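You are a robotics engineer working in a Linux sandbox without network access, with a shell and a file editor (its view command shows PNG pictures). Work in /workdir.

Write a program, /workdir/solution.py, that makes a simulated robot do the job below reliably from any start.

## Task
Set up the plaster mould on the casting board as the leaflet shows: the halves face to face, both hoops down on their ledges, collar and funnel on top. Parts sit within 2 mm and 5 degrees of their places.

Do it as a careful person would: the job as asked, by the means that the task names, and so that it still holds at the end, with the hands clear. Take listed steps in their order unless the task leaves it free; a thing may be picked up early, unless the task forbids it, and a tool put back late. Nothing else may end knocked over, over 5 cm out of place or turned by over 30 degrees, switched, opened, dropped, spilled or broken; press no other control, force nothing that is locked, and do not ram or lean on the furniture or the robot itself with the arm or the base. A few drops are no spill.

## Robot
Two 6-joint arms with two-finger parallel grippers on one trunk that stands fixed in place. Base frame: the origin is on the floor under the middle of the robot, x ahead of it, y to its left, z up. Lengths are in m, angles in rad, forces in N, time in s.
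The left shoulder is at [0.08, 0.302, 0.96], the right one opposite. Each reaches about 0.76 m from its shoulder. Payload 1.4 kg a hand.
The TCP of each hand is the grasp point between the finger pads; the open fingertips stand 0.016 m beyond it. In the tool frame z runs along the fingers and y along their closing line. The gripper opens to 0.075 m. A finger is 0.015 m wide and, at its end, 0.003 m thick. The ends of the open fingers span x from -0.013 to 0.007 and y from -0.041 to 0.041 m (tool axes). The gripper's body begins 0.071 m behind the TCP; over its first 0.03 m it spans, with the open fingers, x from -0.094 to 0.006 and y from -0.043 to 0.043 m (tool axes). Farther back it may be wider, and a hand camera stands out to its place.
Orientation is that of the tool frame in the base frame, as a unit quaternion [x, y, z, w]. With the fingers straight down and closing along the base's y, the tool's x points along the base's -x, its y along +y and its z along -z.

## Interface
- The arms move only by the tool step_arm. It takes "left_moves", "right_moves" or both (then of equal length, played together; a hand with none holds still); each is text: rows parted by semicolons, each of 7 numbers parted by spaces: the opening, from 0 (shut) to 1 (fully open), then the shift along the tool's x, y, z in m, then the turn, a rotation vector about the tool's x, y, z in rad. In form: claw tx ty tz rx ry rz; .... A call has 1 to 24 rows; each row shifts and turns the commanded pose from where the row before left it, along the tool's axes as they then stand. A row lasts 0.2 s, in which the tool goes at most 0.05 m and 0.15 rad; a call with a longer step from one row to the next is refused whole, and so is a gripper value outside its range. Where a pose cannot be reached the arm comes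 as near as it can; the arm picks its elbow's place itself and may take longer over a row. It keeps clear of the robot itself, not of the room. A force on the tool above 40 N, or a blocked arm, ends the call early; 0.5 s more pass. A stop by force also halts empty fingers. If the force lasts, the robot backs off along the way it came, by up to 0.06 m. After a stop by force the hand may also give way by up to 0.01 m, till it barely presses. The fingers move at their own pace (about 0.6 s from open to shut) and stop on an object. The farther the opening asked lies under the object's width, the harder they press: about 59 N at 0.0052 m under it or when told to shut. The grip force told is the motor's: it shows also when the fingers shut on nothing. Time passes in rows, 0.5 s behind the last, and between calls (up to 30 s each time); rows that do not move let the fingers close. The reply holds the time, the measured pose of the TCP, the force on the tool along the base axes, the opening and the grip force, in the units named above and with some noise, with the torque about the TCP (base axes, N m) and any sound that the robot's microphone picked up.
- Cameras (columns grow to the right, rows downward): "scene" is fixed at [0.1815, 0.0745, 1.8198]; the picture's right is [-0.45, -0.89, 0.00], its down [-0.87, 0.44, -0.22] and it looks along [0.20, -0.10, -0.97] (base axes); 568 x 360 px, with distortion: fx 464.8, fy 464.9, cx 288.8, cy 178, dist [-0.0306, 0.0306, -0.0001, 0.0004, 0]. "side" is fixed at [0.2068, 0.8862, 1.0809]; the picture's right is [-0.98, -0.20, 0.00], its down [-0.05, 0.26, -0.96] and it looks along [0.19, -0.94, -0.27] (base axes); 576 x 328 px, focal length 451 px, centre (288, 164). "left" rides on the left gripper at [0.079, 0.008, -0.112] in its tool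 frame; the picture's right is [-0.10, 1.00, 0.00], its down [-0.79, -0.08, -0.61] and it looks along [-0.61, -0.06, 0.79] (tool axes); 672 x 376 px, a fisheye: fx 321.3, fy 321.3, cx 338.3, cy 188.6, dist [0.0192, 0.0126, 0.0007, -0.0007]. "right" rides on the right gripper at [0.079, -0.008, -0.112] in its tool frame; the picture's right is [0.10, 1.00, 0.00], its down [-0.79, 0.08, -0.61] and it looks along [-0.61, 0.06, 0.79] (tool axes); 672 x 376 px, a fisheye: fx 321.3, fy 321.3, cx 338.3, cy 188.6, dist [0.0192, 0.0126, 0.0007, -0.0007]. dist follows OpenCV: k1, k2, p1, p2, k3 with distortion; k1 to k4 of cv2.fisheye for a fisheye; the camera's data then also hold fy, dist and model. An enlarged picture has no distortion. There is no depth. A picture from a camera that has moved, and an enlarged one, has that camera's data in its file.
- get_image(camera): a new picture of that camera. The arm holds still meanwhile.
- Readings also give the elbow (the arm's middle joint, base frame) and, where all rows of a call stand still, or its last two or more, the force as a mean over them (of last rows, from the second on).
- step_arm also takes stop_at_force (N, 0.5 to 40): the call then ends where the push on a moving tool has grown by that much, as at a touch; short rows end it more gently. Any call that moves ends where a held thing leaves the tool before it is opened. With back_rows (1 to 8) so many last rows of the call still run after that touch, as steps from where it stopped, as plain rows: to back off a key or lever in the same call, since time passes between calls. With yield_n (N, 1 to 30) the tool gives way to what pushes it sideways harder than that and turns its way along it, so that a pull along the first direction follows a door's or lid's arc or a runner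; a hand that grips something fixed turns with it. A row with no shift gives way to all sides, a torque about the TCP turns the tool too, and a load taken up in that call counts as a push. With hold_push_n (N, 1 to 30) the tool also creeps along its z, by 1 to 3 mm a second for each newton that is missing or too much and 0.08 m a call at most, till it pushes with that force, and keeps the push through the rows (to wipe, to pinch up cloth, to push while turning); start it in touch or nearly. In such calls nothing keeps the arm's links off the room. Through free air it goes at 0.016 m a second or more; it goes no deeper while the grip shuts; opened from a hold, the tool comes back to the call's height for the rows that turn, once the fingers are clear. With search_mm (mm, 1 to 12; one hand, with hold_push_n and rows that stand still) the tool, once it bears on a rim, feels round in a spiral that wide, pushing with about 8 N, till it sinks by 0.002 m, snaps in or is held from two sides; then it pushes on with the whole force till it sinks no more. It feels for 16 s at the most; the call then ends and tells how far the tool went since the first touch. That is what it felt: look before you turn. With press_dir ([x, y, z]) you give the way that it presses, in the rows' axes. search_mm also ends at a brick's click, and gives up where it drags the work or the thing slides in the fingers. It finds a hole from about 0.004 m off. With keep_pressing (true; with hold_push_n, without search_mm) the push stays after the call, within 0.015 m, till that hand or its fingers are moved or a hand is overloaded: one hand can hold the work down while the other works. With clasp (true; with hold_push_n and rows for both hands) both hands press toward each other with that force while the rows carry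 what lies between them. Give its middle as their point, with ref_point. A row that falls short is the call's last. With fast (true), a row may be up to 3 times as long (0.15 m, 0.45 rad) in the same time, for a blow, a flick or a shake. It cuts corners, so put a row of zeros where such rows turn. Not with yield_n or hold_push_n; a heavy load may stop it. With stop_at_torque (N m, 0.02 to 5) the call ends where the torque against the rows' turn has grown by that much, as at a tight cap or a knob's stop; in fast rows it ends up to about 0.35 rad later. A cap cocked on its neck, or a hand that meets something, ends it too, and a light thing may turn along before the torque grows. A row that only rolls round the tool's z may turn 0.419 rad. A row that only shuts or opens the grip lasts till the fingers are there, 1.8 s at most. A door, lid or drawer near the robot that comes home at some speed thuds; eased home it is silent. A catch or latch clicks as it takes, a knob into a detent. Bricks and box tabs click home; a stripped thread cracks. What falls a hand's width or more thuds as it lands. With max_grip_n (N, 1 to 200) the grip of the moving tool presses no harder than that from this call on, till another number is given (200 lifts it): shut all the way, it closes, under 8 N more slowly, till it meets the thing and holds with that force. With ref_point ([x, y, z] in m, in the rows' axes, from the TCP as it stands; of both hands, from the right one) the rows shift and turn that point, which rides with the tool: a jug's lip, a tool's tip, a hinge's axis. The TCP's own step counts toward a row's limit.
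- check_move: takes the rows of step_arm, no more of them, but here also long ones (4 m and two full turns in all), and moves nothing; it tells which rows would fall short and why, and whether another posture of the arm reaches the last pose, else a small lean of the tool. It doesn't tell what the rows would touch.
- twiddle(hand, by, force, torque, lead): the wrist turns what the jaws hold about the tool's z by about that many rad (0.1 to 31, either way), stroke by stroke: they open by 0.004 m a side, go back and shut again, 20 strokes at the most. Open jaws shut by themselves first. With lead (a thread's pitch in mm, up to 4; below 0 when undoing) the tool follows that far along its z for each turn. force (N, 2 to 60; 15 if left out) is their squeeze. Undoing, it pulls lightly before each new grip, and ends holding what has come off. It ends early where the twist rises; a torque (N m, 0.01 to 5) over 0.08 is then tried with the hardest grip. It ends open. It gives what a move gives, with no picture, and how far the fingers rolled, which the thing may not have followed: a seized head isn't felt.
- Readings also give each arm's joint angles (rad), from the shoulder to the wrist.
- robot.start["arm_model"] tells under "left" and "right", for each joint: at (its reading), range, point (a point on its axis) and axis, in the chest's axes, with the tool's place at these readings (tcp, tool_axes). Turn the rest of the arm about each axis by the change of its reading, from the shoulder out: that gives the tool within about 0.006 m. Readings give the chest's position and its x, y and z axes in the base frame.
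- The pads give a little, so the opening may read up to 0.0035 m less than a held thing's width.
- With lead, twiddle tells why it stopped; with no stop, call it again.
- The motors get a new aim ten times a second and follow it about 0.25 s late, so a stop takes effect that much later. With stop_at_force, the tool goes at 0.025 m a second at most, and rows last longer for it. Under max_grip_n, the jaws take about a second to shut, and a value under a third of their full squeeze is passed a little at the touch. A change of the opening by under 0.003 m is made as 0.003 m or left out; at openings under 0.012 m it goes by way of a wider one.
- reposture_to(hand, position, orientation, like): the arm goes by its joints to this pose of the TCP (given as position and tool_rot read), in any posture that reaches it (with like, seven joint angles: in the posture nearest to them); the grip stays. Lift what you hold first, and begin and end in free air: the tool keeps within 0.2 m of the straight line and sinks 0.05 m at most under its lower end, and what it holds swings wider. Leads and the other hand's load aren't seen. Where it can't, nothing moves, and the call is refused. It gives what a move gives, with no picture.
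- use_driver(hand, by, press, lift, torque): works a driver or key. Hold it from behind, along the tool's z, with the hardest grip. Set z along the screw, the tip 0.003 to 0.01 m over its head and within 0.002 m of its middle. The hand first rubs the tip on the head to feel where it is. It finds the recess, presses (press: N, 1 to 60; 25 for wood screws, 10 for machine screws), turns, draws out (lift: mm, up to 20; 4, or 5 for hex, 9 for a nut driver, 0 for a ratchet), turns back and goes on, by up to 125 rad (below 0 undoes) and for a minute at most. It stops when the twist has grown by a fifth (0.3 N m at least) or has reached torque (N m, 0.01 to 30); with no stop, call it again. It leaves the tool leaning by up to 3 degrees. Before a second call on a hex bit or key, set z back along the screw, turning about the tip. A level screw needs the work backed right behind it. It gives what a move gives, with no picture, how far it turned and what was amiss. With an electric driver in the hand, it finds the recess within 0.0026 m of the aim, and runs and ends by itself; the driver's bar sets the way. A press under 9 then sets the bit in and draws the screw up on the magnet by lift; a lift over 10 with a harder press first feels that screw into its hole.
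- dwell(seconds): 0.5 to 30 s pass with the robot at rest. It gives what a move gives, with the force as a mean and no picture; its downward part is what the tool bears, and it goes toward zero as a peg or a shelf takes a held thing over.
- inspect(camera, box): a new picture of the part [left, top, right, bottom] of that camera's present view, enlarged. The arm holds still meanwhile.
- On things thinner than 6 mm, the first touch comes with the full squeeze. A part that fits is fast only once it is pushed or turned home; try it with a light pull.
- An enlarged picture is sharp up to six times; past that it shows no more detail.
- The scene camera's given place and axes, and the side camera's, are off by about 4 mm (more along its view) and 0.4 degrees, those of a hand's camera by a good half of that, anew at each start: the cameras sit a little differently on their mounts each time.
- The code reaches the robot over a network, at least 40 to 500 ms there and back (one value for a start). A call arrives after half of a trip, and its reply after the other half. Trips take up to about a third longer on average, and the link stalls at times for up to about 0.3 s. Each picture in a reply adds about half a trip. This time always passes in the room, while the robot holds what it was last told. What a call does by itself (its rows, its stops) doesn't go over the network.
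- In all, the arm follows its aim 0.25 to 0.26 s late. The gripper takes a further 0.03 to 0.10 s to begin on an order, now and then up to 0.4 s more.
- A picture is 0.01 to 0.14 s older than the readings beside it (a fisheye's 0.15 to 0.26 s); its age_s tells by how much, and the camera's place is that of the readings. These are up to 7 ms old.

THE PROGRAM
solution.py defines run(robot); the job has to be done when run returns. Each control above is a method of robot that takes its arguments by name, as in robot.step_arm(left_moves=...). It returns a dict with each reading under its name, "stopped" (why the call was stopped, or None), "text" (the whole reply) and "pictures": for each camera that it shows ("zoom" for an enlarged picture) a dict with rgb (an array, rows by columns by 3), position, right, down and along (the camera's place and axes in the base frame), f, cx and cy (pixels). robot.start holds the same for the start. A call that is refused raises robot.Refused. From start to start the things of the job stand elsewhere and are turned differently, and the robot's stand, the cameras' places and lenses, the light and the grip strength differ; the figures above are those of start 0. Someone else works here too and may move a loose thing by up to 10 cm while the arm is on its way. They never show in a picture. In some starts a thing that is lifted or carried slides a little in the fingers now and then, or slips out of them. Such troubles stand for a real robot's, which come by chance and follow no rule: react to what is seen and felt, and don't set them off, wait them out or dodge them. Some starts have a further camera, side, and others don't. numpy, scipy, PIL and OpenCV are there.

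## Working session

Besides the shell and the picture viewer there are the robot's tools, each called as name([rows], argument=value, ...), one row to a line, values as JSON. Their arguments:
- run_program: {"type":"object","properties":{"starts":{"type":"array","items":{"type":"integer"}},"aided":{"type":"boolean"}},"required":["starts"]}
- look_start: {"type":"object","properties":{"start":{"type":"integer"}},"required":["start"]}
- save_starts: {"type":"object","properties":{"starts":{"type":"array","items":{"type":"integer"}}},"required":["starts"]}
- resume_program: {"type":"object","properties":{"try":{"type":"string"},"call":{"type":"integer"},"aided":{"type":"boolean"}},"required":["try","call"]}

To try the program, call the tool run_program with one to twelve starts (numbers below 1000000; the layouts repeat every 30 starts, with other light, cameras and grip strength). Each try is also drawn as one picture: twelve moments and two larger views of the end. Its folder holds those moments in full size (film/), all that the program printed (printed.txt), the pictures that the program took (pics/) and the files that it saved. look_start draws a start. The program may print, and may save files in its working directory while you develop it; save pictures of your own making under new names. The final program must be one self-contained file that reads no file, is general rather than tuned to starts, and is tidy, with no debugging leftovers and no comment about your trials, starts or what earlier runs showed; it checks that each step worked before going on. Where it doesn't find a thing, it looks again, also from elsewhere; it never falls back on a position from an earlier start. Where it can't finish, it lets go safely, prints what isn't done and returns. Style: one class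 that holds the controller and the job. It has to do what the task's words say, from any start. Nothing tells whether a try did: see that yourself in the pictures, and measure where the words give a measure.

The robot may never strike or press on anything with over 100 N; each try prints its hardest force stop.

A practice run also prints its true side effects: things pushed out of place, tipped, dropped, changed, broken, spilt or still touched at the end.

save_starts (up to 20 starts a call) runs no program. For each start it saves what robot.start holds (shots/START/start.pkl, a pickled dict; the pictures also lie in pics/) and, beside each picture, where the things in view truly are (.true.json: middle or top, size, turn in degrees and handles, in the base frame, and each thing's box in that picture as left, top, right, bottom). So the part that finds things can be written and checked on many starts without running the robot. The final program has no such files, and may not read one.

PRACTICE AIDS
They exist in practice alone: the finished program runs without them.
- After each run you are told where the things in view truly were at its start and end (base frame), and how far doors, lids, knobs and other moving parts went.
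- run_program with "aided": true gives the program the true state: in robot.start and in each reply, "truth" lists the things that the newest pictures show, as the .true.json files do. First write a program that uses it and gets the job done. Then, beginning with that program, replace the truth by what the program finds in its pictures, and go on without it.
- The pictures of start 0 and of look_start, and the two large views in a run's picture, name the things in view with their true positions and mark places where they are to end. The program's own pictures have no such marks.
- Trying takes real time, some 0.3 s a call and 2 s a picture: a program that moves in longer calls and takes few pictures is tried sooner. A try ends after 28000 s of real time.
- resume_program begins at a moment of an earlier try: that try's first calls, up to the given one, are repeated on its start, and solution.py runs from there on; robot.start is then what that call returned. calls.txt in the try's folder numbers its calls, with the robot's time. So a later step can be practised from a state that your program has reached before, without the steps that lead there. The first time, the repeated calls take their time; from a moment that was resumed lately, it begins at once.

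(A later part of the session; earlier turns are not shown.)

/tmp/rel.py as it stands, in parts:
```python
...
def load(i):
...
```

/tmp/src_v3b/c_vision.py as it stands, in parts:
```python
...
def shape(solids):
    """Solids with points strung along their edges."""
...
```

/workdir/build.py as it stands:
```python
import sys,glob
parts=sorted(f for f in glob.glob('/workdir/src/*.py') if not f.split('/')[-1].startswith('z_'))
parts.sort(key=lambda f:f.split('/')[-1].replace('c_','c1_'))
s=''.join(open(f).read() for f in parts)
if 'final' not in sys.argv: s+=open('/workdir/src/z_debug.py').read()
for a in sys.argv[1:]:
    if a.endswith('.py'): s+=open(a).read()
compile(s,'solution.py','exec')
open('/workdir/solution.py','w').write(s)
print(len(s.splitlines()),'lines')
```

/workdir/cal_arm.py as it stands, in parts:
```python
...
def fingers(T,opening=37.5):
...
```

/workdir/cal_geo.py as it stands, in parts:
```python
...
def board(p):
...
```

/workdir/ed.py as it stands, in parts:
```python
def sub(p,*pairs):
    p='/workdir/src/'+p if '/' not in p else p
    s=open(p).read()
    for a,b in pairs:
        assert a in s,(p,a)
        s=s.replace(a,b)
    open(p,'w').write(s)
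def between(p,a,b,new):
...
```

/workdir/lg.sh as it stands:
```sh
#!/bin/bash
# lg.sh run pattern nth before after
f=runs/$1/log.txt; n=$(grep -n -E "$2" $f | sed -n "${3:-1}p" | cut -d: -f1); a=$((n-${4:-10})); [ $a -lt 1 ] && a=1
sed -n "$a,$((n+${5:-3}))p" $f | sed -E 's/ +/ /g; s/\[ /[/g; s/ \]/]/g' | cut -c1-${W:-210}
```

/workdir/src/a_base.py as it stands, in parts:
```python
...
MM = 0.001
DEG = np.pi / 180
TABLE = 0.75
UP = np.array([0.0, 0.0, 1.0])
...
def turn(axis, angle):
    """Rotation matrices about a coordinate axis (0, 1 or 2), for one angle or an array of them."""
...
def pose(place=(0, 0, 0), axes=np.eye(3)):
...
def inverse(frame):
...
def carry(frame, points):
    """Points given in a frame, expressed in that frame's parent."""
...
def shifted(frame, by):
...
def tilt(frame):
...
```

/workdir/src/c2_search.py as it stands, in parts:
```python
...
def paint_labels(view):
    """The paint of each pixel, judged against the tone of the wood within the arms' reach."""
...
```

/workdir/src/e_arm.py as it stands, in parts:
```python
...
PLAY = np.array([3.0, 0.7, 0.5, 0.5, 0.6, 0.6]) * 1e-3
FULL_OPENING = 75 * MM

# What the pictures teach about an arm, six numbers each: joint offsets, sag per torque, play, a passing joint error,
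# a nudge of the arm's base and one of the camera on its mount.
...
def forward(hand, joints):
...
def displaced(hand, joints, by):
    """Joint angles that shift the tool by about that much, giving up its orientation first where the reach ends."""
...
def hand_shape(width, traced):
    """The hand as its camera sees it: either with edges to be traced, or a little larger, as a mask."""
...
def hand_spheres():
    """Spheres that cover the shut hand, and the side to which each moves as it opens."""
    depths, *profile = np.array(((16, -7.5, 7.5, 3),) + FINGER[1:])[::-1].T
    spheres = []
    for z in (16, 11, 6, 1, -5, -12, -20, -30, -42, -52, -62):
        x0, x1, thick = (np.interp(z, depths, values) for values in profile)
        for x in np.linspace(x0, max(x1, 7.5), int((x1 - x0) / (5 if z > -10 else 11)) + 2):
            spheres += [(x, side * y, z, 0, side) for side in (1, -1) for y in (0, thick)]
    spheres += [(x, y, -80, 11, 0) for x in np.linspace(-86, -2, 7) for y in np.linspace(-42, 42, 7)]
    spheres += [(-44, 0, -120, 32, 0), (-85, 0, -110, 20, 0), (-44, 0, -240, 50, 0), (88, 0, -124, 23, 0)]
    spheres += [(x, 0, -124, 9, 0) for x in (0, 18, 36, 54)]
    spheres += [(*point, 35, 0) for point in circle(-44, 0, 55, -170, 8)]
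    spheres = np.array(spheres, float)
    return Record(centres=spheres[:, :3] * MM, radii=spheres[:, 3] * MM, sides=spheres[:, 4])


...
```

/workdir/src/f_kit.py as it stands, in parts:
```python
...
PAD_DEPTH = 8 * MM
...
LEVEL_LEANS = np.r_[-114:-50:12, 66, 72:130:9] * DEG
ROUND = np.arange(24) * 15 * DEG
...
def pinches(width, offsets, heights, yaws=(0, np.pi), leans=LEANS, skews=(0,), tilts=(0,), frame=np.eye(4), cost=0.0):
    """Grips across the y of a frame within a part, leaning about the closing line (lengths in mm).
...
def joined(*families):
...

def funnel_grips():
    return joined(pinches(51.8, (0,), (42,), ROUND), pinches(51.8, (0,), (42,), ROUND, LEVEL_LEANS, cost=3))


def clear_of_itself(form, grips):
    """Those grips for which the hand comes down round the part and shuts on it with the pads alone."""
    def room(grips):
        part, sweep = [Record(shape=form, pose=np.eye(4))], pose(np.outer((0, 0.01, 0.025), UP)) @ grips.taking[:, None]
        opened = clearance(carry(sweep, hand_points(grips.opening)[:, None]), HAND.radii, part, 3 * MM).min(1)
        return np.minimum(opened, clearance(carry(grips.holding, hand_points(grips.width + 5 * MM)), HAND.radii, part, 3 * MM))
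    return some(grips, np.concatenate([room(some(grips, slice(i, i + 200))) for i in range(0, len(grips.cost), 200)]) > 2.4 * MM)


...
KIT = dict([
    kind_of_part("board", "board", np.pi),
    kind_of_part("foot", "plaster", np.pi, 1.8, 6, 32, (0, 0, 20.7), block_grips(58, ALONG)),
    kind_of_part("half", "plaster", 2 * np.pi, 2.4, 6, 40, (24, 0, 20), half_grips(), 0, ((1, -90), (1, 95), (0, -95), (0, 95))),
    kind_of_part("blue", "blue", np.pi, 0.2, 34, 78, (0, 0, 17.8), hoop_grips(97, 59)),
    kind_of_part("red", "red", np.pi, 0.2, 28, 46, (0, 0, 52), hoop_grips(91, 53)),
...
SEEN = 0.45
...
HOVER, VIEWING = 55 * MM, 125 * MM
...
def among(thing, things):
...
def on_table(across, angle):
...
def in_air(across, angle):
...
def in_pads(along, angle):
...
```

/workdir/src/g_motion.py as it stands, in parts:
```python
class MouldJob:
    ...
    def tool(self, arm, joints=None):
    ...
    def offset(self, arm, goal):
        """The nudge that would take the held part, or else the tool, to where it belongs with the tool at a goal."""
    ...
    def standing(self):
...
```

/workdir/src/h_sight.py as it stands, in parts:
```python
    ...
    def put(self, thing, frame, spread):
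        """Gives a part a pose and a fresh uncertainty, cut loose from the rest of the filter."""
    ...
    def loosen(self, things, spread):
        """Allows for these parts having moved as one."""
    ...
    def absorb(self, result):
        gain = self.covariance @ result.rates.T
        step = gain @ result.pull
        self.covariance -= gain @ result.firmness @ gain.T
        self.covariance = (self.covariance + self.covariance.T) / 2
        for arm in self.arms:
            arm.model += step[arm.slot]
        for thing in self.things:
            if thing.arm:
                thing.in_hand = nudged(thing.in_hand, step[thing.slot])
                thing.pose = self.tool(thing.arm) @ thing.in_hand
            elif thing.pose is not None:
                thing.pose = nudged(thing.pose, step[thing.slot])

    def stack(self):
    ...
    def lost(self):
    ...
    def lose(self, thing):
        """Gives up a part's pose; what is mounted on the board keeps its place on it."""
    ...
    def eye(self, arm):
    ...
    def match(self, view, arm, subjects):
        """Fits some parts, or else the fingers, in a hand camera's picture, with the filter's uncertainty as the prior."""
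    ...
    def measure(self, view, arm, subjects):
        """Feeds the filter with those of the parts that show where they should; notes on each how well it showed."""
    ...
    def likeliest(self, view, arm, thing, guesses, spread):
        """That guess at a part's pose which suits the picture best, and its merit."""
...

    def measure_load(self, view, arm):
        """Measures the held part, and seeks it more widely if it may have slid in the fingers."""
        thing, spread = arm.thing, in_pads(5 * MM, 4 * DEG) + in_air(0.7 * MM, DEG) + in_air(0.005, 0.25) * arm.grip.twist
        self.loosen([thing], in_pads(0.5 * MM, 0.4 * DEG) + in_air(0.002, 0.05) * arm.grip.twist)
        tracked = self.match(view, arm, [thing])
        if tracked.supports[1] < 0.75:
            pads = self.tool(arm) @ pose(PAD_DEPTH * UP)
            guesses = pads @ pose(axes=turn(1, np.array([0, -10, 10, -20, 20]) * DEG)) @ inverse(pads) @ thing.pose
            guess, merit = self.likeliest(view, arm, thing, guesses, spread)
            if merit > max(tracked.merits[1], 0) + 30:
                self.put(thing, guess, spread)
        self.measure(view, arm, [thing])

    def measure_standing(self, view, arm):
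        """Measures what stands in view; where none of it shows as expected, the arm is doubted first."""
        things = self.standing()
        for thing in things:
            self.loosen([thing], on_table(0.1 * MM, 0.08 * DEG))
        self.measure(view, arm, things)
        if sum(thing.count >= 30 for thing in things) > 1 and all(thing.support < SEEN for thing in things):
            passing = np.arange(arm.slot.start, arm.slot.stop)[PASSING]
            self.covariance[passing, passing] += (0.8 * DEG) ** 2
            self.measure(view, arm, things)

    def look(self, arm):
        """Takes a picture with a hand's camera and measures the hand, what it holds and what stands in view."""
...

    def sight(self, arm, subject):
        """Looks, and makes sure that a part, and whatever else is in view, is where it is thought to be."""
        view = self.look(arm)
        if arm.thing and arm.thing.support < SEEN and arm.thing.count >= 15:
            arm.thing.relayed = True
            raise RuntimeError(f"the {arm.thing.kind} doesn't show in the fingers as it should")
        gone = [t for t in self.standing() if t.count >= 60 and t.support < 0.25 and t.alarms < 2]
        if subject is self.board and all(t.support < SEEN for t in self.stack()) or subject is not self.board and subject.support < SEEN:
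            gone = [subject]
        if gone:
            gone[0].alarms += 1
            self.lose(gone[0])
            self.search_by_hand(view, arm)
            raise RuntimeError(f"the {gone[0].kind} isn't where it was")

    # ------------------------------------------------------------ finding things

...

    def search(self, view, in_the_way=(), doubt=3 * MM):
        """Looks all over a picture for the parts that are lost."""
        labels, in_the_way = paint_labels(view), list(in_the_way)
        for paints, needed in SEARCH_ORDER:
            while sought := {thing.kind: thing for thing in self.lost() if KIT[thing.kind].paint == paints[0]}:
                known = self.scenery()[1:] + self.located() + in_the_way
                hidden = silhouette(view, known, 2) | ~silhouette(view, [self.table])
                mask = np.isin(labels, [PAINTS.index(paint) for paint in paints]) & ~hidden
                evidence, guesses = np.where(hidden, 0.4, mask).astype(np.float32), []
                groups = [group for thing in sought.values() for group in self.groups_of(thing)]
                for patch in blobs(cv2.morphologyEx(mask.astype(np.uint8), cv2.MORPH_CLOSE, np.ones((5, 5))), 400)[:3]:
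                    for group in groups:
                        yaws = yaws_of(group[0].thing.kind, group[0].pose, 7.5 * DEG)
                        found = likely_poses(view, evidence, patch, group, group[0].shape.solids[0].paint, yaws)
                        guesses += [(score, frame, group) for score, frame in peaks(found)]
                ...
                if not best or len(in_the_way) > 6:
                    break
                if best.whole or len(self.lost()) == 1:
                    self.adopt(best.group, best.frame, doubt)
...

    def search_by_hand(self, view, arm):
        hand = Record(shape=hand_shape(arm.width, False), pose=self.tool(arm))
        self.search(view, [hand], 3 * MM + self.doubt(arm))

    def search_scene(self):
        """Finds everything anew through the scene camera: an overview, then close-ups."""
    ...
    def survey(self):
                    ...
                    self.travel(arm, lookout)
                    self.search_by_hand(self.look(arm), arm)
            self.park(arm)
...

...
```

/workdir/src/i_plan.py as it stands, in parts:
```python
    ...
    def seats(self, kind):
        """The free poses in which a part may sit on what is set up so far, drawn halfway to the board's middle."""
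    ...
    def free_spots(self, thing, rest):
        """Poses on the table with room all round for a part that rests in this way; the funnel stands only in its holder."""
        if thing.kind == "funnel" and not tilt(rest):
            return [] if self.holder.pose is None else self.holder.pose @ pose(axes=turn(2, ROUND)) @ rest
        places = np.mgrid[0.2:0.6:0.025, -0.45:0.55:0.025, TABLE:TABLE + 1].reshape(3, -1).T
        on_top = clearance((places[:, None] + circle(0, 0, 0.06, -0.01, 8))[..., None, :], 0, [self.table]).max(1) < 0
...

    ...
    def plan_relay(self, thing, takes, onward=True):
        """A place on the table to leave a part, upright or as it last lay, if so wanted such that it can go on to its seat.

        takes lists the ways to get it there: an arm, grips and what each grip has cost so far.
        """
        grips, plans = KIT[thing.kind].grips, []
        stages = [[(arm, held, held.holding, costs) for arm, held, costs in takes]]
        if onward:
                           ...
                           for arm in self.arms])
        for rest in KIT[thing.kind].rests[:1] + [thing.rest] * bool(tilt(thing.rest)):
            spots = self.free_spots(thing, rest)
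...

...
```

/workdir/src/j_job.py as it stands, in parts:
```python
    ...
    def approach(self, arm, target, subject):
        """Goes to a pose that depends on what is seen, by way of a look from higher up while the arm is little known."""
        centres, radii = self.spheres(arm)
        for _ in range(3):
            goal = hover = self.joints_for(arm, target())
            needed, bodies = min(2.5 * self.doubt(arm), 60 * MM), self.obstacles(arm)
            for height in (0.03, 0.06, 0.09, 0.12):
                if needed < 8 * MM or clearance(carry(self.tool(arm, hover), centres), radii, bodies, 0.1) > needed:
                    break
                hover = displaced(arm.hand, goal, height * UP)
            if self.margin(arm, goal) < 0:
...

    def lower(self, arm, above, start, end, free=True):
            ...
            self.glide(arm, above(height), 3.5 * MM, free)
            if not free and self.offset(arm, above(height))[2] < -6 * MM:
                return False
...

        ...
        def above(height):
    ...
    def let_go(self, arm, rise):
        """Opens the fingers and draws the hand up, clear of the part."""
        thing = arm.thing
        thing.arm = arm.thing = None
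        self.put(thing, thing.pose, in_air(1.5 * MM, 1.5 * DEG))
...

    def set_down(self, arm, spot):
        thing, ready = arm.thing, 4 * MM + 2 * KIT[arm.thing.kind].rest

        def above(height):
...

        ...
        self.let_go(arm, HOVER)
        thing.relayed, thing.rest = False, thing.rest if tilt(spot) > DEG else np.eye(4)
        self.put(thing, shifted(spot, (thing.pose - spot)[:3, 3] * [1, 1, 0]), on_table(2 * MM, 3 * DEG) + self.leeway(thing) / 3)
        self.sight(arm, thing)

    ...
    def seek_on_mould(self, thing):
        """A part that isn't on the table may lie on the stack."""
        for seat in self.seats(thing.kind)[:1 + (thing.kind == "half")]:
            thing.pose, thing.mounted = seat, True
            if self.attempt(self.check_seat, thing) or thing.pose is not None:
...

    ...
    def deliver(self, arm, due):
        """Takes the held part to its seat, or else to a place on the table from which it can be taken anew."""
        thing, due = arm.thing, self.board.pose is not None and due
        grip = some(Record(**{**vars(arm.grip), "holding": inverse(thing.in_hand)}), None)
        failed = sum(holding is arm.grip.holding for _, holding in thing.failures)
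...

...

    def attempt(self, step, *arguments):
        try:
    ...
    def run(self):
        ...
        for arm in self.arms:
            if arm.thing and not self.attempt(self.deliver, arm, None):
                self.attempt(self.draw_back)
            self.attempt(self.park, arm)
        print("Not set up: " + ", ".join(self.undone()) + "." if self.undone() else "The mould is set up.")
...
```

```bash
cd /workdir && rm -rf /tmp/src_v4 && cp -r src /tmp/src_v4 && cat > /tmp/e1.py <<'EOF'
import sys; sys.path.insert(0,'/workdir')
from ed import *
between('h_sight.py','    def measure_load(self','    def measure_standing', '''    def reconsider(self, view, arm, thing, guesses, spread):
        """Where a part shows poorly, takes a guess at its pose instead if that suits the picture clearly better."""
        tracked = self.match(view, arm, [thing])
        if tracked.supports[1] >= 0.75:
            return False
        guess, merit = self.likeliest(view, arm, thing, guesses, spread)
        if merit <= max(tracked.merits[1], 0) + 30:
            return False
        self.put(thing, guess, spread)
        return True

    def measure_load(self, view, arm):
        """Measures the held part, and seeks it more widely if it may have slid in the fingers."""
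        thing, spread = arm.thing, in_pads(5 * MM, 4 * DEG) + in_air(0.7 * MM, DEG) + in_air(0.005, 0.25) * arm.grip.twist
        self.loosen([thing], in_pads(0.5 * MM, 0.4 * DEG) + in_air(0.002, 0.05) * arm.grip.twist)
        pads = self.tool(arm) @ pose(PAD_DEPTH * UP)
        guesses = pads @ pose(axes=turn(1, np.array([0, -10, 10, -20, 20]) * DEG)) @ inverse(pads) @ thing.pose
        self.reconsider(view, arm, thing, guesses, spread)
        self.measure(view, arm, [thing])

''')
between('h_sight.py','    def sight(self','    # ------------------------------------------------------------ finding', '''    def absent(self, subject):
        """A part that should have shown in the last look but didn't. The stack moves as a whole or loses what is on top."""
        stack = self.stack()
        shows = any(thing.support >= SEEN for thing in stack)
        if not (shows if subject is self.board else subject.support >= SEEN):
            return subject
        firm = [thing for thing in stack if thing.kind != stack[-1].kind] if shows else stack[1:]
        suspects = (thing for thing in self.standing() if thing.count >= 60 and thing.alarms < 2 and not among(thing, firm))
        return next((thing for thing in suspects if thing.support < 0.25), None)

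    def sight(self, arm, subject):
        """Looks, and makes sure that a part, and whatever else is in view, is where it is thought to be."""
        view = self.look(arm)
        if arm.thing and arm.thing.support < SEEN and arm.thing.count >= 15:
            arm.thing.relayed = True
            raise RuntimeError(f"the {arm.thing.kind} doesn't show in the fingers as it should")
        if subject.kind == "half" and subject.support < 0.75 and not subject.mounted and tilt(subject.pose) < 10 * DEG:
            turned = subject.pose @ pose(axes=turn(2, np.array([90, 180, 270]) * DEG))
            if self.reconsider(view, arm, subject, turned, on_table(3 * MM, 4 * DEG)):
                self.measure(view, arm, [subject])
                raise RuntimeError("the half faces another way than it seemed")
        if gone := self.absent(subject):
            gone.alarms += 1
            self.lose(gone)
            self.search(view, arm)
            raise RuntimeError(f"the {gone.kind} isn't where it was")

''')
sub('h_sight.py',
 ('''    def search(self, view, in_the_way=(), doubt=3 * MM):
        """Looks all over a picture for the parts that are lost."""
        labels, in_the_way = paint_labels(view), list(in_the_way)
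''','''    def search(self, view, arm=None):
        """Looks all over a picture for the parts that are lost. A hand's camera needn't show the last of them whole."""
        labels, doubt = paint_labels(view), 3 * MM + (self.doubt(arm) if arm else 0)
        in_the_way = [Record(shape=hand_shape(arm.width, False), pose=self.tool(arm))] if arm else []
'''),
 ('if best.whole or len(self.lost()) == 1:','if best.whole or arm and len(self.lost()) == 1:'),
 ('''    def search_by_hand(self, view, arm):
        hand = Record(shape=hand_shape(arm.width, False), pose=self.tool(arm))
        self.search(view, [hand], 3 * MM + self.doubt(arm))

''',''),
 ('self.search_by_hand(self.look(arm), arm)','self.search(self.look(arm), arm)'))
sub('e_arm.py',
 ('''    spheres += [(x, y, -80, 11, 0) for x''','''    for z in np.r_[-62:-42:3, -42:-20:7]:
        x0, _, thick = (np.interp(z, depths, values) for values in profile)
        spheres += [(x0, side * y, z, 3, side) for side in (1, -1) for y in np.linspace(3, thick, 4)]
    spheres += [(x, y, -80, 11, 0) for x'''))
between('f_kit.py','def funnel_grips','def clear_of_itself','''def funnel_grips():
    """Grips across the rim; dearer where the hand's camera would look into the mouth and not see the stem."""
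    grips = joined(pinches(51.8, (0,), (42,), ROUND), pinches(51.8, (0,), (42,), ROUND, LEVEL_LEANS, cost=3))
    grips.cost += 6 * np.exp(-(np.arccos(-grips.holding[:, 2, :3] @ HAND_GAZE) / (30 * DEG)) ** 2)
    return grips


''')
sub('e_arm.py',('FULL_OPENING = 75 * MM\n','FULL_OPENING = 75 * MM\nHAND_GAZE = np.array([-0.61, 0, 0.79])\n'))
sub('i_plan.py',
 ('''rests in this way; the funnel stands only in its holder."""
        if thing.kind == "funnel" and not tilt(rest):
            return [] if self.holder.pose is None else self.holder.pose @ pose(axes=turn(2, ROUND)) @ rest
''','''rests in this way."""
'''),
 ('''"""A place on the table to leave a part, upright or as it last lay, if so wanted such that it can go on to its seat.

        takes lists the ways to get it there: an arm, grips and what each grip has cost so far.
''','''"""A place on the table to leave a part, if so wanted such that it can go on to its seat.

        It is left upright or as it last lay; the funnel can only lie. takes lists the ways to get it there: an arm,
        grips and what each grip has cost so far.
'''),
 ('grips, plans = KIT[thing.kind].grips, []\n        stages','grips, rests, plans = KIT[thing.kind].grips, KIT[thing.kind].rests, []\n        stages'),
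 ('for rest in KIT[thing.kind].rests[:1] + [thing.rest] * bool(tilt(thing.rest)):','for rest in rests[1:] if thing.kind == "funnel" else rests[:1] + [thing.rest] * bool(tilt(thing.rest)):'))
sub('j_job.py',
 ('hover = displaced(arm.hand, goal, height * UP)','hover = displaced(arm.hand, goal, -back * forward(arm.hand, goal)[:3, 2])'),
 ('for height in (0.03, 0.06, 0.09, 0.12):','for back in (0.03, 0.06, 0.09, 0.12):'),
 ('by way of a look from higher up','by way of a look from farther back'),
 ('if not free and self.offset(arm, above(height))[2] < -6 * MM:','if self.offset(arm, above(height))[2] < -6 * MM:'),
 ('thing, ready = arm.thing, 4 * MM + 2 * KIT[arm.thing.kind].rest\n','thing, ready = arm.thing, 4 * MM\n'),
 ('''        thing.relayed, thing.rest = False, thing.rest if tilt(spot) > DEG else np.eye(4)
''','''        thing.relayed = False
        if tilt(spot) > DEG:
            self.fallen.add(thing.kind)
        else:
            thing.rest = np.eye(4)
'''),
 ('''        for seat in self.seats(thing.kind)[:1 + (thing.kind == "half")]:
''','''        for seat in () if thing is self.board else self.seats(thing.kind)[:1 + (thing.kind == "half")]:
'''),
 ('thing, due = arm.thing, self.board.pose is not None and due\n','thing = arm.thing\n'),
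 ('''        for arm in self.arms:
            if arm.thing:
                return self.deliver(arm, due)
        if self.board.pose is None:
            raise RuntimeError("the board can't be found")
        wanted = [thing for thing in self.things if thing.kind == due and not thing.placed]
        if all(thing.pose is None for thing in wanted):
            return self.seek_on_mould(wanted[0])
''','''        missing = [thing for thing in self.lost() if thing.kind in ("board", due)]
        for arm in self.arms:
            if arm.thing:
                return self.deliver(arm, None if missing else due)
        if missing:
            return self.seek_on_mould(missing[0])
'''),
 ('''    def attempt(self, step''','''    def abandon(self, arm):
        """Lowers the held part on the spot until something bears it, and lets go."""
        start, drop = self.tool(arm), carry(arm.thing.pose, arm.thing.shape.corners)[:, 2].min() - TABLE
        self.attempt(self.lower, arm, lambda height: shifted(start, (height - drop) * UP), drop, -2 * MM, False)
        self.let_go(arm, HOVER)

    def attempt(self, step'''),
 ('''            if arm.thing and not self.attempt(self.deliver, arm, None):
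                self.attempt(self.draw_back)
''','''            for _ in range(3):
                if arm.thing and not self.attempt(self.deliver, arm, None):
                    self.attempt(self.draw_back)
            if arm.thing:
                self.attempt(self.abandon, arm)
'''))
EOF
python3 /tmp/e1.py && grep -n "search_by_hand" -r src exp *.py | grep -v "^solution" ; python3 build.py final && cat t_plan.py
python3 - <<'EOF'
import re,glob,numpy as np
zs=[]
for f in glob.glob('/workdir/runs/0[12]*/log.txt'):
    for l in open(f):
        m=re.search(r'lower (\d+)->(-?\d+) (.*?) \[',l)
        if m and int(m.group(2))>=0 and (int(m.group(2))>=10 or m.group(1)=='24'):
            for t in re.findall(r'\((\S+) (\S+) (\S+)\)',m.group(3)): zs.append((float(t[2]),f,l[:100]))
z=np.array([a[0] for a in zs]); print(len(z),np.percentile(z,[0,0.1,1,5,50,95,100]))
for a in sorted(zs)[:14]: print(a)
EOF
```

```text
1834 lines
import sys,pickle,time,numpy as np
from solution import *
L=pickle.load(open('layouts.pkl','rb'))
KIND={'casting board':'board','plaster mould foot':'foot','plaster mould half':'half','blue mould hoop':'blue','red mould hoop':'red','plaster mould collar':'collar','yellow funnel':'funnel','funnel holder':'holder'}
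def undist(p):
    K=np.array([[p['f'],0,p['cx']-.5],[0,p['fy'],p['cy']-.5],[0,0,1]])
    q=dict(p);q.update(rgb=cv2.undistort(p['rgb'],K,np.array(p['dist'])));return q
def make(s):
    st=pickle.load(open(f'shots/{s}/start.pkl','rb'));job=MouldJob(Record(start=st))
    v=make_view(undist(st['pictures']['scene']));lab=paint_labels(v);job.table=find_table(v,lab);job.easel=find_easel(v,lab)
    for t in L[s]:
        if 'leaflet' in t['name']: job.easel=Record(shape=SHAPES['easel'],pose=pose([*t['centre'][:2],TABLE],turn(2,t['yaw']*DEG))@pose([0,-.0965,0]))
        if t['name'] in KIND:
            th=next(x for x in job.things if x.kind==KIND[t['name']] and x.pose is None);th.pose=pose([*t['centre'][:2],t['foot_top_z'][0]],turn(2,t['yaw']*DEG))
    for a in job.arms: a.read=a.aim=PARKED.copy()
    job.covariance*=0.02
    return job
def play(job,log=None):
    out=[]
    for kind in STEPS:
        while c:=job.plan_clearing():
            out.append(f'CLEAR {c.thing.kind} {c.arm.hand[0]}{c.cost:.0f} {c.spot[:2,3].round(3).tolist()}');c.thing.pose=c.spot
            if len(out)>9: break
        for k in range(3):
            try: p=job.plan_pick(kind)
            except RuntimeError as e:
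                th=next(x for x in job.things if x.kind==kind and not x.placed);g=KIT[kind].grips
                tk=[round(job.hold_costs(a,th,th.pose@g.taking,g,g.cost).min(),1) for a in job.arms];gv=[round(job.seat_costs(a,th,g,g.cost).min(),1) for a in job.arms]
                out.append(f'**{kind} FAIL take{list(map(float,tk))} give{list(map(float,gv))}**');p=Record(thing=th,spot=None);i=0;break
            odd='' if p.grip.cost<4 else 'w' if p.grip.width<.01 else 'x' if p.grip.width<.043 else 's%d'%(size(gap(p.grip.taking,p.grip.holding)[3:])/DEG+.5) if p.grip.cost>=8 else ''
            out.append(f"{kind[:3]}{'>' if p.spot is not None else ' '}{p.arm.hand[0].upper()}{p.cost:.0f}/{np.arcsin(-p.grip.holding[2,0])/DEG:.0f}{odd}")
            if p.spot is None: i=job.seat_costs(p.arm,p.thing,some(p.grip,None),0.)[:,0].argmin();break
            p.thing.pose=p.spot
        p.thing.pose=job.seats(kind)[i];p.thing.placed=p.thing.mounted=True
    return ' '.join(out)
if __name__=='__main__':
  for s in map(int,sys.argv[1:]):
    job=make(s);t0=time.time()
    print(s,play(job),f'{time.time()-t0:.0f}s',flush=True)
2271 [-38.1   -18.512  -4.53   -2.5     0.      2.7     9.8  ]
(-38.1, '/workdir/runs/026_start58/log.txt', '[ 599.4]   lower 40->10 (-3.3 -9.8 -38.1) (-2.3 -9.0 -38.0) [-4.62  1.23  0.3 ] j3 0.90\n')
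(-38.0, '/workdir/runs/026_start58/log.txt', '[ 599.4]   lower 40->10 (-3.3 -9.8 -38.1) (-2.3 -9.0 -38.0) [-4.62  1.23  0.3 ] j3 0.90\n')
(-19.7, '/workdir/runs/026_start56/log.txt', '[ 617.3]   lower 24->0 (-0.6 -0.8 -15.3) (-1.1 -0.5 -19.7) [-1.07 -2.86  0.29] j3 1.78\n')
(-15.3, '/workdir/runs/026_start56/log.txt', '[ 617.3]   lower 24->0 (-0.6 -0.8 -15.3) (-1.1 -0.5 -19.7) [-1.07 -2.86  0.29] j3 1.78\n')
(-9.0, '/workdir/runs/016_start48/log.txt', '[  87.1]   lower 32->10 (2.0 -2.0 2.1) (-3.6 0.6 -6.3) (-3.5 0.1 -9.0) (0.6 -0.3 1.4) [ 0.03  0.15 -')
(-7.0, '/workdir/runs/021_start48/log.txt', '[ 181.8]   lower 40->10 (1.9 -1.2 -3.1) (3.0 -0.3 9.8) (0.8 -0.1 2.2) (-0.5 -0.1 -4.2) (-3.0 0.3 -7.')
(-6.8, '/workdir/runs/016_start51/log.txt', '[ 139.1]   lower 24->0 (-0.1 -0.4 -1.5) (-1.3 -0.3 -3.9) (0.9 -0.1 3.3) (-2.2 2.5 -6.8) [0.58 0.55 0')
(-6.5, '/workdir/runs/016_start47/log.txt', '[ 141.4]   lower 24->0 (-2.5 2.5 -6.5) (1.6 -2.2 4.8) (0.2 -0.9 -0.8) (-0.7 1.1 -0.2) [0.4  0.23 0.0')
(-6.3, '/workdir/runs/016_start48/log.txt', '[  87.1]   lower 32->10 (2.0 -2.0 2.1) (-3.6 0.6 -6.3) (-3.5 0.1 -9.0) (0.6 -0.3 1.4) [ 0.03  0.15 -')
(-6.3, '/workdir/runs/016_start48/log.txt', '[ 147.6]   lower 40->10 (1.3 -0.1 -4.2) (-1.4 0.3 -6.3) (2.1 -0.1 4.9) (1.0 -0.1 2.9) (-0.1 0.9 -2.8')
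(-5.6, '/workdir/runs/016_start48/log.txt', '[ 181.1]   lower 40->10 (-2.3 0.2 1.2) (-3.5 0.3 -4.7) (-3.5 0.4 -5.6) (-1.9 0.1 -0.4) (-0.6 -0.1 0.')
(-5.5, '/workdir/runs/023_start64/log.txt', '[ 293.3]   lower 46->32 (-1.3 0.7 -5.5) (-0.5 0.1 -1.8) [-0.02  0.08  0.11] j3 0.81\n')
(-5.4, '/workdir/runs/023_start55/log.txt', '[  78.6]   lower 32->10 (-2.8 2.4 -5.4) (-0.8 0.8 -0.8) (-0.6 0.5 -0.1) (-0.1 -0.4 0.8) [-0.23 -0.08')
(-5.3, '/workdir/runs/023_start64/log.txt', '[ 409.8]   lower 32->18 (-1.6 2.5 -5.3) (0.1 0.9 0.8) [0.03 0.09 0.07] j3 1.03\n')
```

```bash
cd /workdir && python3 - <<'EOF'
import sys; sys.path.insert(0,'/workdir')
from ed import *
sub('j_job.py',('if self.offset(arm, above(height))[2] < -6 * MM:','if self.offset(arm, above(height))[2] < -(11 if free else 6) * MM:'))
EOF
python3 build.py final && export OMP_NUM_THREADS=1 && (python3 t_plan.py $(seq 0 14) > /tmp/p1.txt 2>&1 & python3 t_plan.py $(seq 15 29) > /tmp/p2.txt 2>&1; wait; cat /tmp/p1.txt /tmp/p2.txt)
python3 - <<'EOF'
import json,glob
for s in range(30):
    f=glob.glob(f'/workdir/shots/{s}/pics/*scene*.true.json')
    d=json.load(open(f[0]))
    d=d if isinstance(d,list) else d.get('things',d)
    bad=[(t['name'],t['box']) for t in d if 'box' in t and ('mould' in t['name'] or 'funnel' in t['name'] or 'board' in t['name']) and 'leaflet' not in t['name'] and (min(t['box'][:2])<4 or t['box'][2]>564 or t['box'][3]>356)]
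    if bad: print(s,bad)
EOF
```

```text
1834 lines
0 foo L1/6 hal L2/18 hal>R20/24x hal L2/-0 blu L1/6 red L2/12 col L1/18 fun L1/18 4s
1 foo>L15/-12 foo L1/12 hal L4/18 hal>R20/54 hal L3/18 blu L1/12 red L1/18 col>R14/24 col L1/18 fun L1/24 5s
2 foo L1/12 CLEAR red l17 [0.475, 0.3] hal L2/24 hal>R14/-0 hal L2/24 blu L1/12 red L1/12 col L2/18 fun L1/18 4s
3 foo R2/24 hal R2/24 hal>R14/30 hal R1/12 blu L3/36 red L4/42 col R1/18 fun R1/24 3s
4 foo R2/30 hal R4/36 hal R2/30 blu L3/36 red L3/36 col R3/36 fun L2/36 2s
5 foo R3/30 hal R5/36 hal>R22/42x hal R2/30 blu>L14/6 blu R3/36 red>L18/42 red R3/36 col R3/36 fun R3/42 3s
6 foo>L46/54s15 foo L1/18 hal L2/24 hal L7/60 blu L1/18 red L2/18 col R3/36 fun L1/24 4s
7 foo L1/18 hal R4/18 hal>R23/42x hal R4/30 blu L1/18 red L2/24 col R2/24 fun R1/24 3s
8 foo L1/12 hal L4/36 hal>R13/18 hal L1/18 blu L1/18 red>L17/24w red L2/18 col L3/30 fun L1/24 4s
9 foo L1/12 hal R2/18 hal L3/42 blu L1/12 red L1/18 col R1/12 fun R1/18 3s
10 foo L1/6 hal R3/24 hal R1/24 blu R4/42 red>L13/6 red R2/24 col R2/24 fun L1/24 4s
11 foo R1/6 hal R2/18 hal>R13/24 hal R1/12 blu L1/18 red L2/18 col R2/12 fun R1/18 5s
12 foo L1/12 hal R9/30x hal>R15/30 hal L1/12 blu L1/12 red L1/18 col L2/24 fun L1/24 4s
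13 foo L2/-0 hal L11/30x hal>L26/54x hal L4/42 blu L4/-18 red>L20/24w red L4/42 col L6/48 fun L2/30 3s
14 foo L1/12 hal R2/24 hal R2/24 blu L1/12 red L1/18 col R2/24 fun R1/24 4s
15 foo L3/-12 hal R2/18 hal R1/12 blu R3/30 red L5/48 col R1/18 fun R1/18 4s
16 foo L1/18 hal R4/18 hal>R16/18 hal R4/30 blu L1/18 red L2/24 col R2/24 fun R1/24 3s
17 foo L1/12 hal R1/12 hal L4/42 blu L1/6 red L1/12 col L1/12 fun L1/18 4s
18 foo L4/36 hal L6/42 hal L3/36 blu>L19/-12 blu L4/42 red L4/42 col L6/42 fun L2/36 3s
19 foo L1/6 hal R4/18 hal R6/42 blu L1/12 red L2/24 col R1/18 fun L1/18 3s
20 foo L1/12 hal L2/-0 hal R3/36 blu L1/12 red L1/12 col R4/42 fun L1/18 3s
21 foo L1/12 hal L2/24 hal R9/54 blu L1/18 red L1/18 col R6/48 fun L1/24 3s
22 foo>L23/36 foo L7/48 hal L10/42 hal>L27/60 hal L9/60 blu L4/42 red L5/48 col>R17/18 col L5/48 fun L4/48 3s
23 foo L1/12 hal R2/12 hal>R13/12 hal L1/18 blu L1/18 red L2/18 col R1/12 fun R1/18 5s
24 foo R2/18 hal R2/18 hal R1/18 blu R1/18 red L3/30 col R1/18 fun R1/24 4s
25 foo L2/-0 hal R1/12 hal R1/18 blu L1/6 red>R16/12w red R1/12 col R1/6 fun R1/18 6s
26 foo L1/18 hal L4/18 hal>R22/24x hal L4/30 blu L3/18 red>L17/24w red L2/24 col R4/42 fun L2/30 3s
27 foo L1/12 hal R2/18 hal>R13/18 hal R1/12 blu R1/18 red L1/18 col R1/12 fun L1/24 4s
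28 foo R2/24 hal R4/30 hal>R15/30 hal R2/24 blu L5/42 red L5/48 col R3/30 fun R1/24 3s
29 foo L1/12 hal R2/12 hal L10/54 blu L1/6 red L2/-6 col R1/18 fun R1/24 3s
```

```bash
cd /workdir && python3 build.py && python3 -c "import solution"
```

```text
1999 lines
```

run_program(starts=[69])

```text
start 69: the program ran to its end; ended at 471 s after 357 calls; force stops 0; side effects: none; picture: runs/027_start69/film.png
truly, at the start (base frame, m): casting board middle [0.396, 0.02, 0.763], turned -1.0 degrees; plaster mould foot middle [0.383, 0.23, 0.763], turned 103.0 degrees; plaster mould half middle [0.548, -0.075, 0.793], turned 117.0 degrees; plaster mould half middle [0.477, -0.21, 0.793], turned 109.0 degrees; blue mould hoop middle [0.524, 0.178, 0.757], turned -54.0 degrees; red mould hoop middle [0.565, 0.326, 0.757], turned 44.0 degrees; plaster mould collar middle [0.365, -0.197, 0.76], turned 17.0 degrees; yellow funnel middle [0.366, -0.1, 0.781], turned -114.0 degrees; funnel holder middle [0.366, -0.1, 0.76], turned -114.0 degrees
truly, at the end (base frame, m): casting board middle [0.396, 0.02, 0.763], turned -1.0 degrees; plaster mould foot middle [0.396, 0.019, 0.783], turned 179.0 degrees; plaster mould half middle [0.372, 0.019, 0.833], turned 179.0 degrees; plaster mould half middle [0.42, 0.018, 0.833], turned -1.0 degrees; blue mould hoop middle [0.395, 0.019, 0.815], turned -1.0 degrees; red mould hoop middle [0.395, 0.019, 0.849], turned -1.0 degrees; plaster mould collar middle [0.395, 0.019, 0.88], turned -1.0 degrees; yellow funnel middle [0.395, 0.019, 0.9], turned -23.0 degrees
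Trouble: the half caught on its way down.
The mould is set up.
```

```bash
cd /workdir && python3 build.py exp/drop.py && python3 -c "import solution"
```

```text
2037 lines
```

run_program(starts=[56,58])

```text
start 56: the program ran to its end; ended at 838 s after 594 calls; force stops 0; side effects: none; picture: runs/028_start56/film.png
truly, at the start (base frame, m): casting board middle [0.534, 0.084, 0.763], turned 6.0 degrees; plaster mould foot middle [0.365, 0.23, 0.763], turned 23.0 degrees; plaster mould half middle [0.564, -0.076, 0.793], turned 99.0 degrees; plaster mould half middle [0.353, 0.043, 0.793], turned 69.0 degrees; blue mould hoop middle [0.566, 0.243, 0.757], turned -99.0 degrees; red mould hoop middle [0.587, 0.361, 0.757], turned 98.0 degrees; plaster mould collar middle [0.43, -0.177, 0.76], turned 179.0 degrees; yellow funnel middle [0.352, -0.05, 0.781], turned -77.0 degrees; funnel holder middle [0.352, -0.05, 0.76], turned -77.0 degrees
truly, at the end (base frame, m): casting board middle [0.534, 0.084, 0.763], turned 6.0 degrees; plaster mould foot middle [0.535, 0.083, 0.783], turned 6.0 degrees; plaster mould half middle [0.511, 0.081, 0.833], turned -174.0 degrees; plaster mould half middle [0.559, 0.086, 0.833], turned 6.0 degrees; blue mould hoop middle [0.535, 0.083, 0.815], turned 6.0 degrees; red mould hoop middle [0.534, 0.083, 0.849], turned -174.0 degrees; plaster mould collar middle [0.534, 0.084, 0.88], turned 7.0 degrees; yellow funnel middle [0.533, 0.083, 0.9], turned -101.0 degrees
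Trouble: deliberate drop.
Trouble: the half couldn't be lined up.
Trouble: the collar caught on its way down.
Trouble: the collar caught on its way down.
Trouble: the collar caught on its way down.
Trouble: deliberate drop.
The mould is set up.

start 58: the program ran to its end; ended at 708 s after 497 calls; force stops 0; side effects: none; picture: runs/028_start58/film.png
truly, at the start (base frame, m): casting board middle [0.521, -0.079, 0.763], turned -86.0 degrees; plaster mould foot middle [0.418, 0.087, 0.763], turned 97.0 degrees; plaster mould half middle [0.422, -0.323, 0.793], turned 53.0 degrees; plaster mould half middle [0.626, -0.24, 0.793], turned -3.0 degrees; blue mould hoop middle [0.548, 0.186, 0.757], turned 19.0 degrees; red mould hoop middle [0.592, 0.089, 0.757], turned -165.0 degrees; plaster mould collar middle [0.539, -0.269, 0.76], turned -88.0 degrees; yellow funnel middle [0.404, -0.192, 0.781], turned -82.0 degrees; funnel holder middle [0.404, -0.192, 0.76], turned -82.0 degrees
truly, at the end (base frame, m): casting board middle [0.521, -0.079, 0.763], turned -86.0 degrees; plaster mould foot middle [0.521, -0.079, 0.783], turned 94.0 degrees; plaster mould half middle [0.523, -0.104, 0.833], turned -87.0 degrees; plaster mould half middle [0.52, -0.055, 0.833], turned 93.0 degrees; blue mould hoop middle [0.521, -0.079, 0.815], turned -87.0 degrees; red mould hoop middle [0.522, -0.08, 0.849], turned -86.0 degrees; plaster mould collar middle [0.521, -0.079, 0.88], turned -87.0 degrees; yellow funnel middle [0.52, -0.079, 0.9], turned 139.0 degrees
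Trouble: deliberate drop.
Trouble: the half didn't go home.
Trouble: deliberate drop.
Trouble: the funnel caught on its way down.
Trouble: the funnel caught on its way down.
Trouble: the funnel caught on its way down.
The mould is set up.
```

```bash
cd /workdir && W=230 ./lg.sh 028_start56 "PLAN collar" 1 0 75
```

```text
[511.4] PLAN collar left cost 4.2 lean 42 width 46 grip [-15.35 0. 22.95] spot None 0.1s
[517.4] look#87 1.0s tool [0.25 0.57 -0.06 0.11 -0.02 0.03] doubt 1.2 board:19/0.59 collar:228/0.99
[519.0] settle 5.3 -> 1.7 in 1 [0.53 -0.74 -3.53 0.07 0.15 -0.08]
[522.0] look#88 1.1s tool [0.01 -0.16 0.37 -0.01 -0.01 -0.03] doubt 1.2 board:17/0.75 collar:220/0.98
[522.0] settle 2.3 -> 2.3 in 0 [1.66 -1.32 2.28 -0.33 -0.32 0.13]
[527.3] lower 24->0 (0.4 -1.3 3.6) (-2.4 3.5 -4.0) (0.6 -1.5 3.6) (-1.0 1.5 -2.6) [0.34 0.3 0.05] j3 0.86
[528.5] look#89 1.0s tool [0.3 0.03 0.24 -0.02 -0. 0.01] doubt 1.2 collar:173/0.95
[531.0] settle 2.4 -> 0.9 in 2 [0.25 -0.47 -1.59 -0.12 -0.34 -0.04]
[537.1] look#90 1.4s tool [0.07 0.04 0.16 0.01 0.01 -0.03] doubt 1.3 board:18/0.67 collar*:123/0.91 slid [-0.91 0.03 0.22 0.09 -0.35 -0.07]
[537.1] picked width 45.5 force 30.3 in-hand off [0.79 0.03 2.06 0.09 -0.6 -0.07]
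[537.1] PLACE collar 1
[542.9] likeliest collar merit 33 guess [2]
[542.9] look#91 1.4s tool [0.39 -0.54 0.06 -0.07 -0.06 -0.04] doubt 0.6 board:90/0.97 half:114/0.88 red:166/0.96 collar*:60/0.57 slid [0.1 0. 0.05 0.01 -0.08 -0.]
[545.9] settle 3.0 -> 1.2 in 2 [1.01 0.07 1.09 0.29 -0.13 0.39]
[549.9] lower 30->10 (-1.3 1.4 -3.6) (-0.3 -0.1 0.7) (-0.6 0.2 -1.3) [0.19 -0.03 0.04] j3 1.57
[551.0] likeliest collar merit 39 guess [2]
[551.0] look#92 1.9s tool [0.07 0.16 0.11 0.01 -0.01 0.02] doubt 0.5 board:86/0.97 half:107/0.85 blue:16/0.82 red:141/0.86 collar*:63/0.62 slid [0.03 0. 0.05 0.01 0.03 0.01]
[554.1] lower 10->2 (-1.8 0.4 -2.1) (-3.3 0.5 -5.6) [0.1 0.92 -0.33] j3 1.59
[555.2] likeliest collar merit 48 guess [2]
[555.2] look#93 1.8s tool [0.06 0.01 0.06 0.04 -0.02 -0.05] doubt 0.6 board:86/0.97 half:122/0.94 blue:17/0.85 red:125/0.88 collar*:69/0.66 slid [0.03 -0. 0.01 -0. 0.04 0.01]
[558.9] settle 4.2 -> 4.5 in 3 [-4.04 0.47 -4.7 0.11 1.09 -0.2]
[560.0] likeliest collar merit 47 guess [2]
[560.0] look#94 1.8s tool [0.05 0.05 0.18 0. -0.03 0.01] doubt 0.5 board:84/0.90 half:122/0.93 red:94/0.75 collar*:67/0.65 slid [-0.02 -0. 0.02 -0. -0.04 0.01]
[563.7] settle 4.6 -> 4.5 in 3 [-3.95 0.67 -4.82 0.19 1.11 -0.23]
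[563.7] TROUBLE the collar caught on its way down
[563.7] ^^^ widths [0.045, 0.0749] tool [[0.516, 0.084, 0.902], [0.228, -0.514, 1.072]]
[565.9] PLACE collar 1
[568.5] likeliest collar merit 37 guess [2]
[568.5] look#95 1.6s tool [-0.33 -0.57 -0.46 -0.04 0.07 -0.08] doubt 0.6 board:99/0.97 half:146/0.93 red:161/0.95 collar*:65/0.62 slid [0.06 -0. -0. 0. 0.02 0.01]
[571.2] settle 6.3 -> 1.8 in 2 [1.55 -0.19 1.86 0.06 -0.53 0.14]
[574.9] lower 30->10 (0.6 -0.0 2.5) (1.9 0.6 2.2) (-0.6 0.9 -1.2) [0.26 0.25 0.01] j3 1.58
[576.0] likeliest collar merit 43 guess [2]
[576.0] look#96 2.4s tool [0.2 0.3 0.35 0.01 -0.04 0.04] doubt 0.5 board:85/0.97 half:116/0.93 red:125/0.94 collar*:62/0.61 slid [-0. -0. 0.02 -0. 0.03 0.01]
[579.7] settle 1.2 -> 1.1 in 3 [-0.83 0.68 -0.24 0.27 0.16 -0.13]
[580.9] likeliest collar merit 42 guess [2]
[580.9] look#97 2.2s tool [0.16 0.18 0.15 0. -0.02 0.03] doubt 0.5 board:87/0.97 half:109/0.92 blue:15/0.82 red:126/0.95 collar*:66/0.64 slid [0.05 0. 0.02 -0. 0.03 0.01]
[584.6] settle 1.2 -> 1.0 in 3 [-0.85 0.38 -0.35 0.24 0.11 -0.16]
[585.7] likeliest collar merit 38 guess [2]
[585.7] look#98 1.9s tool [0.03 0.12 0.06 0.03 -0.01 0.02] doubt 0.5 board:87/0.97 half:109/0.92 blue:15/0.76 red:125/0.96 collar*:64/0.63 slid [0.03 -0. 0.02 0. 0.05 0.01]
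[588.7] lower 10->2 (-1.6 0.1 -1.7) (-3.3 0.7 -5.2) [0.15 0.73 -0.18] j3 1.59
[589.9] likeliest collar merit 44 guess [2]
[589.9] look#99 1.8s tool [0.06 -0.01 0.16 0.02 -0.04 0.] doubt 0.6 board:85/0.97 half:124/0.94 blue:16/0.78 red:125/0.94 collar*:68/0.67 slid [0.06 -0. 0.01 -0. 0.08 0.01]
[593.6] settle 4.0 -> 4.8 in 3 [-4.34 0.41 -4.47 0.07 1.1 -0.23]
[594.7] likeliest collar merit 49 guess [2]
[594.7] look#100 1.8s tool [-0. -0.05 0.01 0. -0.01 -0.] doubt 0.5 board:83/0.91 half:120/0.93 blue:16/0.83 red:93/0.57 collar*:69/0.67 slid [0.01 -0. 0.02 -0. 0.03 0.01]
[598.4] settle 4.6 -> 4.3 in 3 [-3.89 0.66 -4.11 0.15 1.05 -0.25]
[598.4] TROUBLE the collar caught on its way down
[598.4] ^^^ widths [0.045, 0.0749] tool [[0.516, 0.084, 0.902], [0.228, -0.514, 1.072]]
[600.9] PLACE collar 1
[603.5] likeliest collar merit 40 guess [0]
[603.5] look#101 1.5s tool [-0.27 -0.71 -0.45 -0.05 0.05 -0.09] doubt 0.6 board:104/0.97 half:147/0.94 red:157/0.94 collar*:69/0.66 slid [0.06 -0. 0.06 0. 0.01 0.01]
[606.3] settle 8.1 -> 1.7 in 2 [1.12 1.03 1.48 0.41 -0.39 0.07]
[609.9] lower 30->10 (0.7 0.4 4.1) (2.0 -1.2 1.9) (-1.0 0.5 0.9) [0.02 0. -0.02] j3 1.58
[611.0] likeliest collar merit 44 guess [2]
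[611.0] look#102 2.1s tool [0.4 0.5 0.29 0.04 -0.05 0.06] doubt 0.5 board:86/0.97 half:109/0.93 blue:15/0.82 red:125/0.94 collar*:74/0.71 slid [0.05 0. 0.1 -0. 0.07 0.01]
[614.8] settle 1.5 -> 0.9 in 3 [-0.82 0.09 -0.49 -0.07 0. -0.16]
[615.9] likeliest collar merit 42 guess [2]
[615.9] look#103 2.1s tool [-0.14 0.08 -0.21 0.02 0.04 -0.] doubt 0.5 board:87/0.97 half:105/0.91 blue:15/0.77 red:124/0.96 collar*:73/0.70 slid [0.05 0. 0.07 -0. 0.07 0.01]
[618.9] lower 10->2 (-1.4 0.5 -1.6) (-3.1 0.5 -4.4) [0.15 0.78 -0.13] j3 1.60
[620.0] likeliest collar merit 45 guess [0]
[620.0] look#104 1.8s tool [0.11 -0.02 0.18 -0.02 -0.08 0.] doubt 0.6 board:85/0.97 half:120/0.94 blue:16/0.82 red:124/0.94 collar*:74/0.71 slid [0.01 -0. -0. -0. 0.08 0.01]
[624.1] settle 3.8 -> 3.4 in 3 [-2.77 0.77 -4.59 0.12 0.71 -0.1]
[625.2] likeliest collar merit 48 guess [2]
[625.2] look#105 2.1s tool [0.08 0.09 0.02 0.02 -0.01 0.01] doubt 0.5 board:85/0.97 half:117/0.94 blue:16/0.82 red:124/0.94 collar*:72/0.69 slid [0.09 -0. 0.04 -0. 0.11 0.01]
[629.5] settle 3.4 -> 3.1 in 3 [-2.55 0.84 -3.85 0.08 0.26 -0.21]
[629.5] TROUBLE the collar caught on its way down
[629.5] ^^^ widths [0.045, 0.0749] tool [[0.515, 0.084, 0.902], [0.228, -0.514, 1.072]]
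[631.9] SET DOWN collar [0.425, 0.225] 75
[639.4] likeliest collar merit 127 guess [0]
[639.4] look#106 1.5s tool [0.16 -0.59 -0.21 -0.01 -0.04 -0.07] doubt 0.9 board:26/0.79 collar*:135/0.95 slid [3.37 -0.05 0.9 0.06 5.07 0.11]
[645.5] lower 30->4 (5.8 0.7 5.2) (1.9 0.7 3.0) (0.8 0.1 2.3) (-1.6 1.4 0.0) [0.42 0.46 -0.12] j3 1.75
[647.9] settle 2.2 -> 0.9 in 2 [-0.72 0.43 -0.35 0.27 0.03 0.01]
[649.1] lower 4->-2 (-1.6 -0.4 -2.0) [-0.14 0.51 -0.01] j3 1.75
[654.1] look#107 1.0s tool [0.17 -0.15 0.25 -0.04 -0.04 -0.] doubt 1.1 collar:192/0.96
[654.1] PLAN collar left cost 1.6 lean 24 width 46 grip [3.25 -0. 21.31] spot None 0.2s
[667.5] look#108 1.1s tool [-0.04 -0.12 0.17 -0.03 -0.02 -0.] doubt 0.7 board:61/0.94 foot:21/0.81 blue:26/0.87 collar:228/0.99 funnel:57/0.94
```

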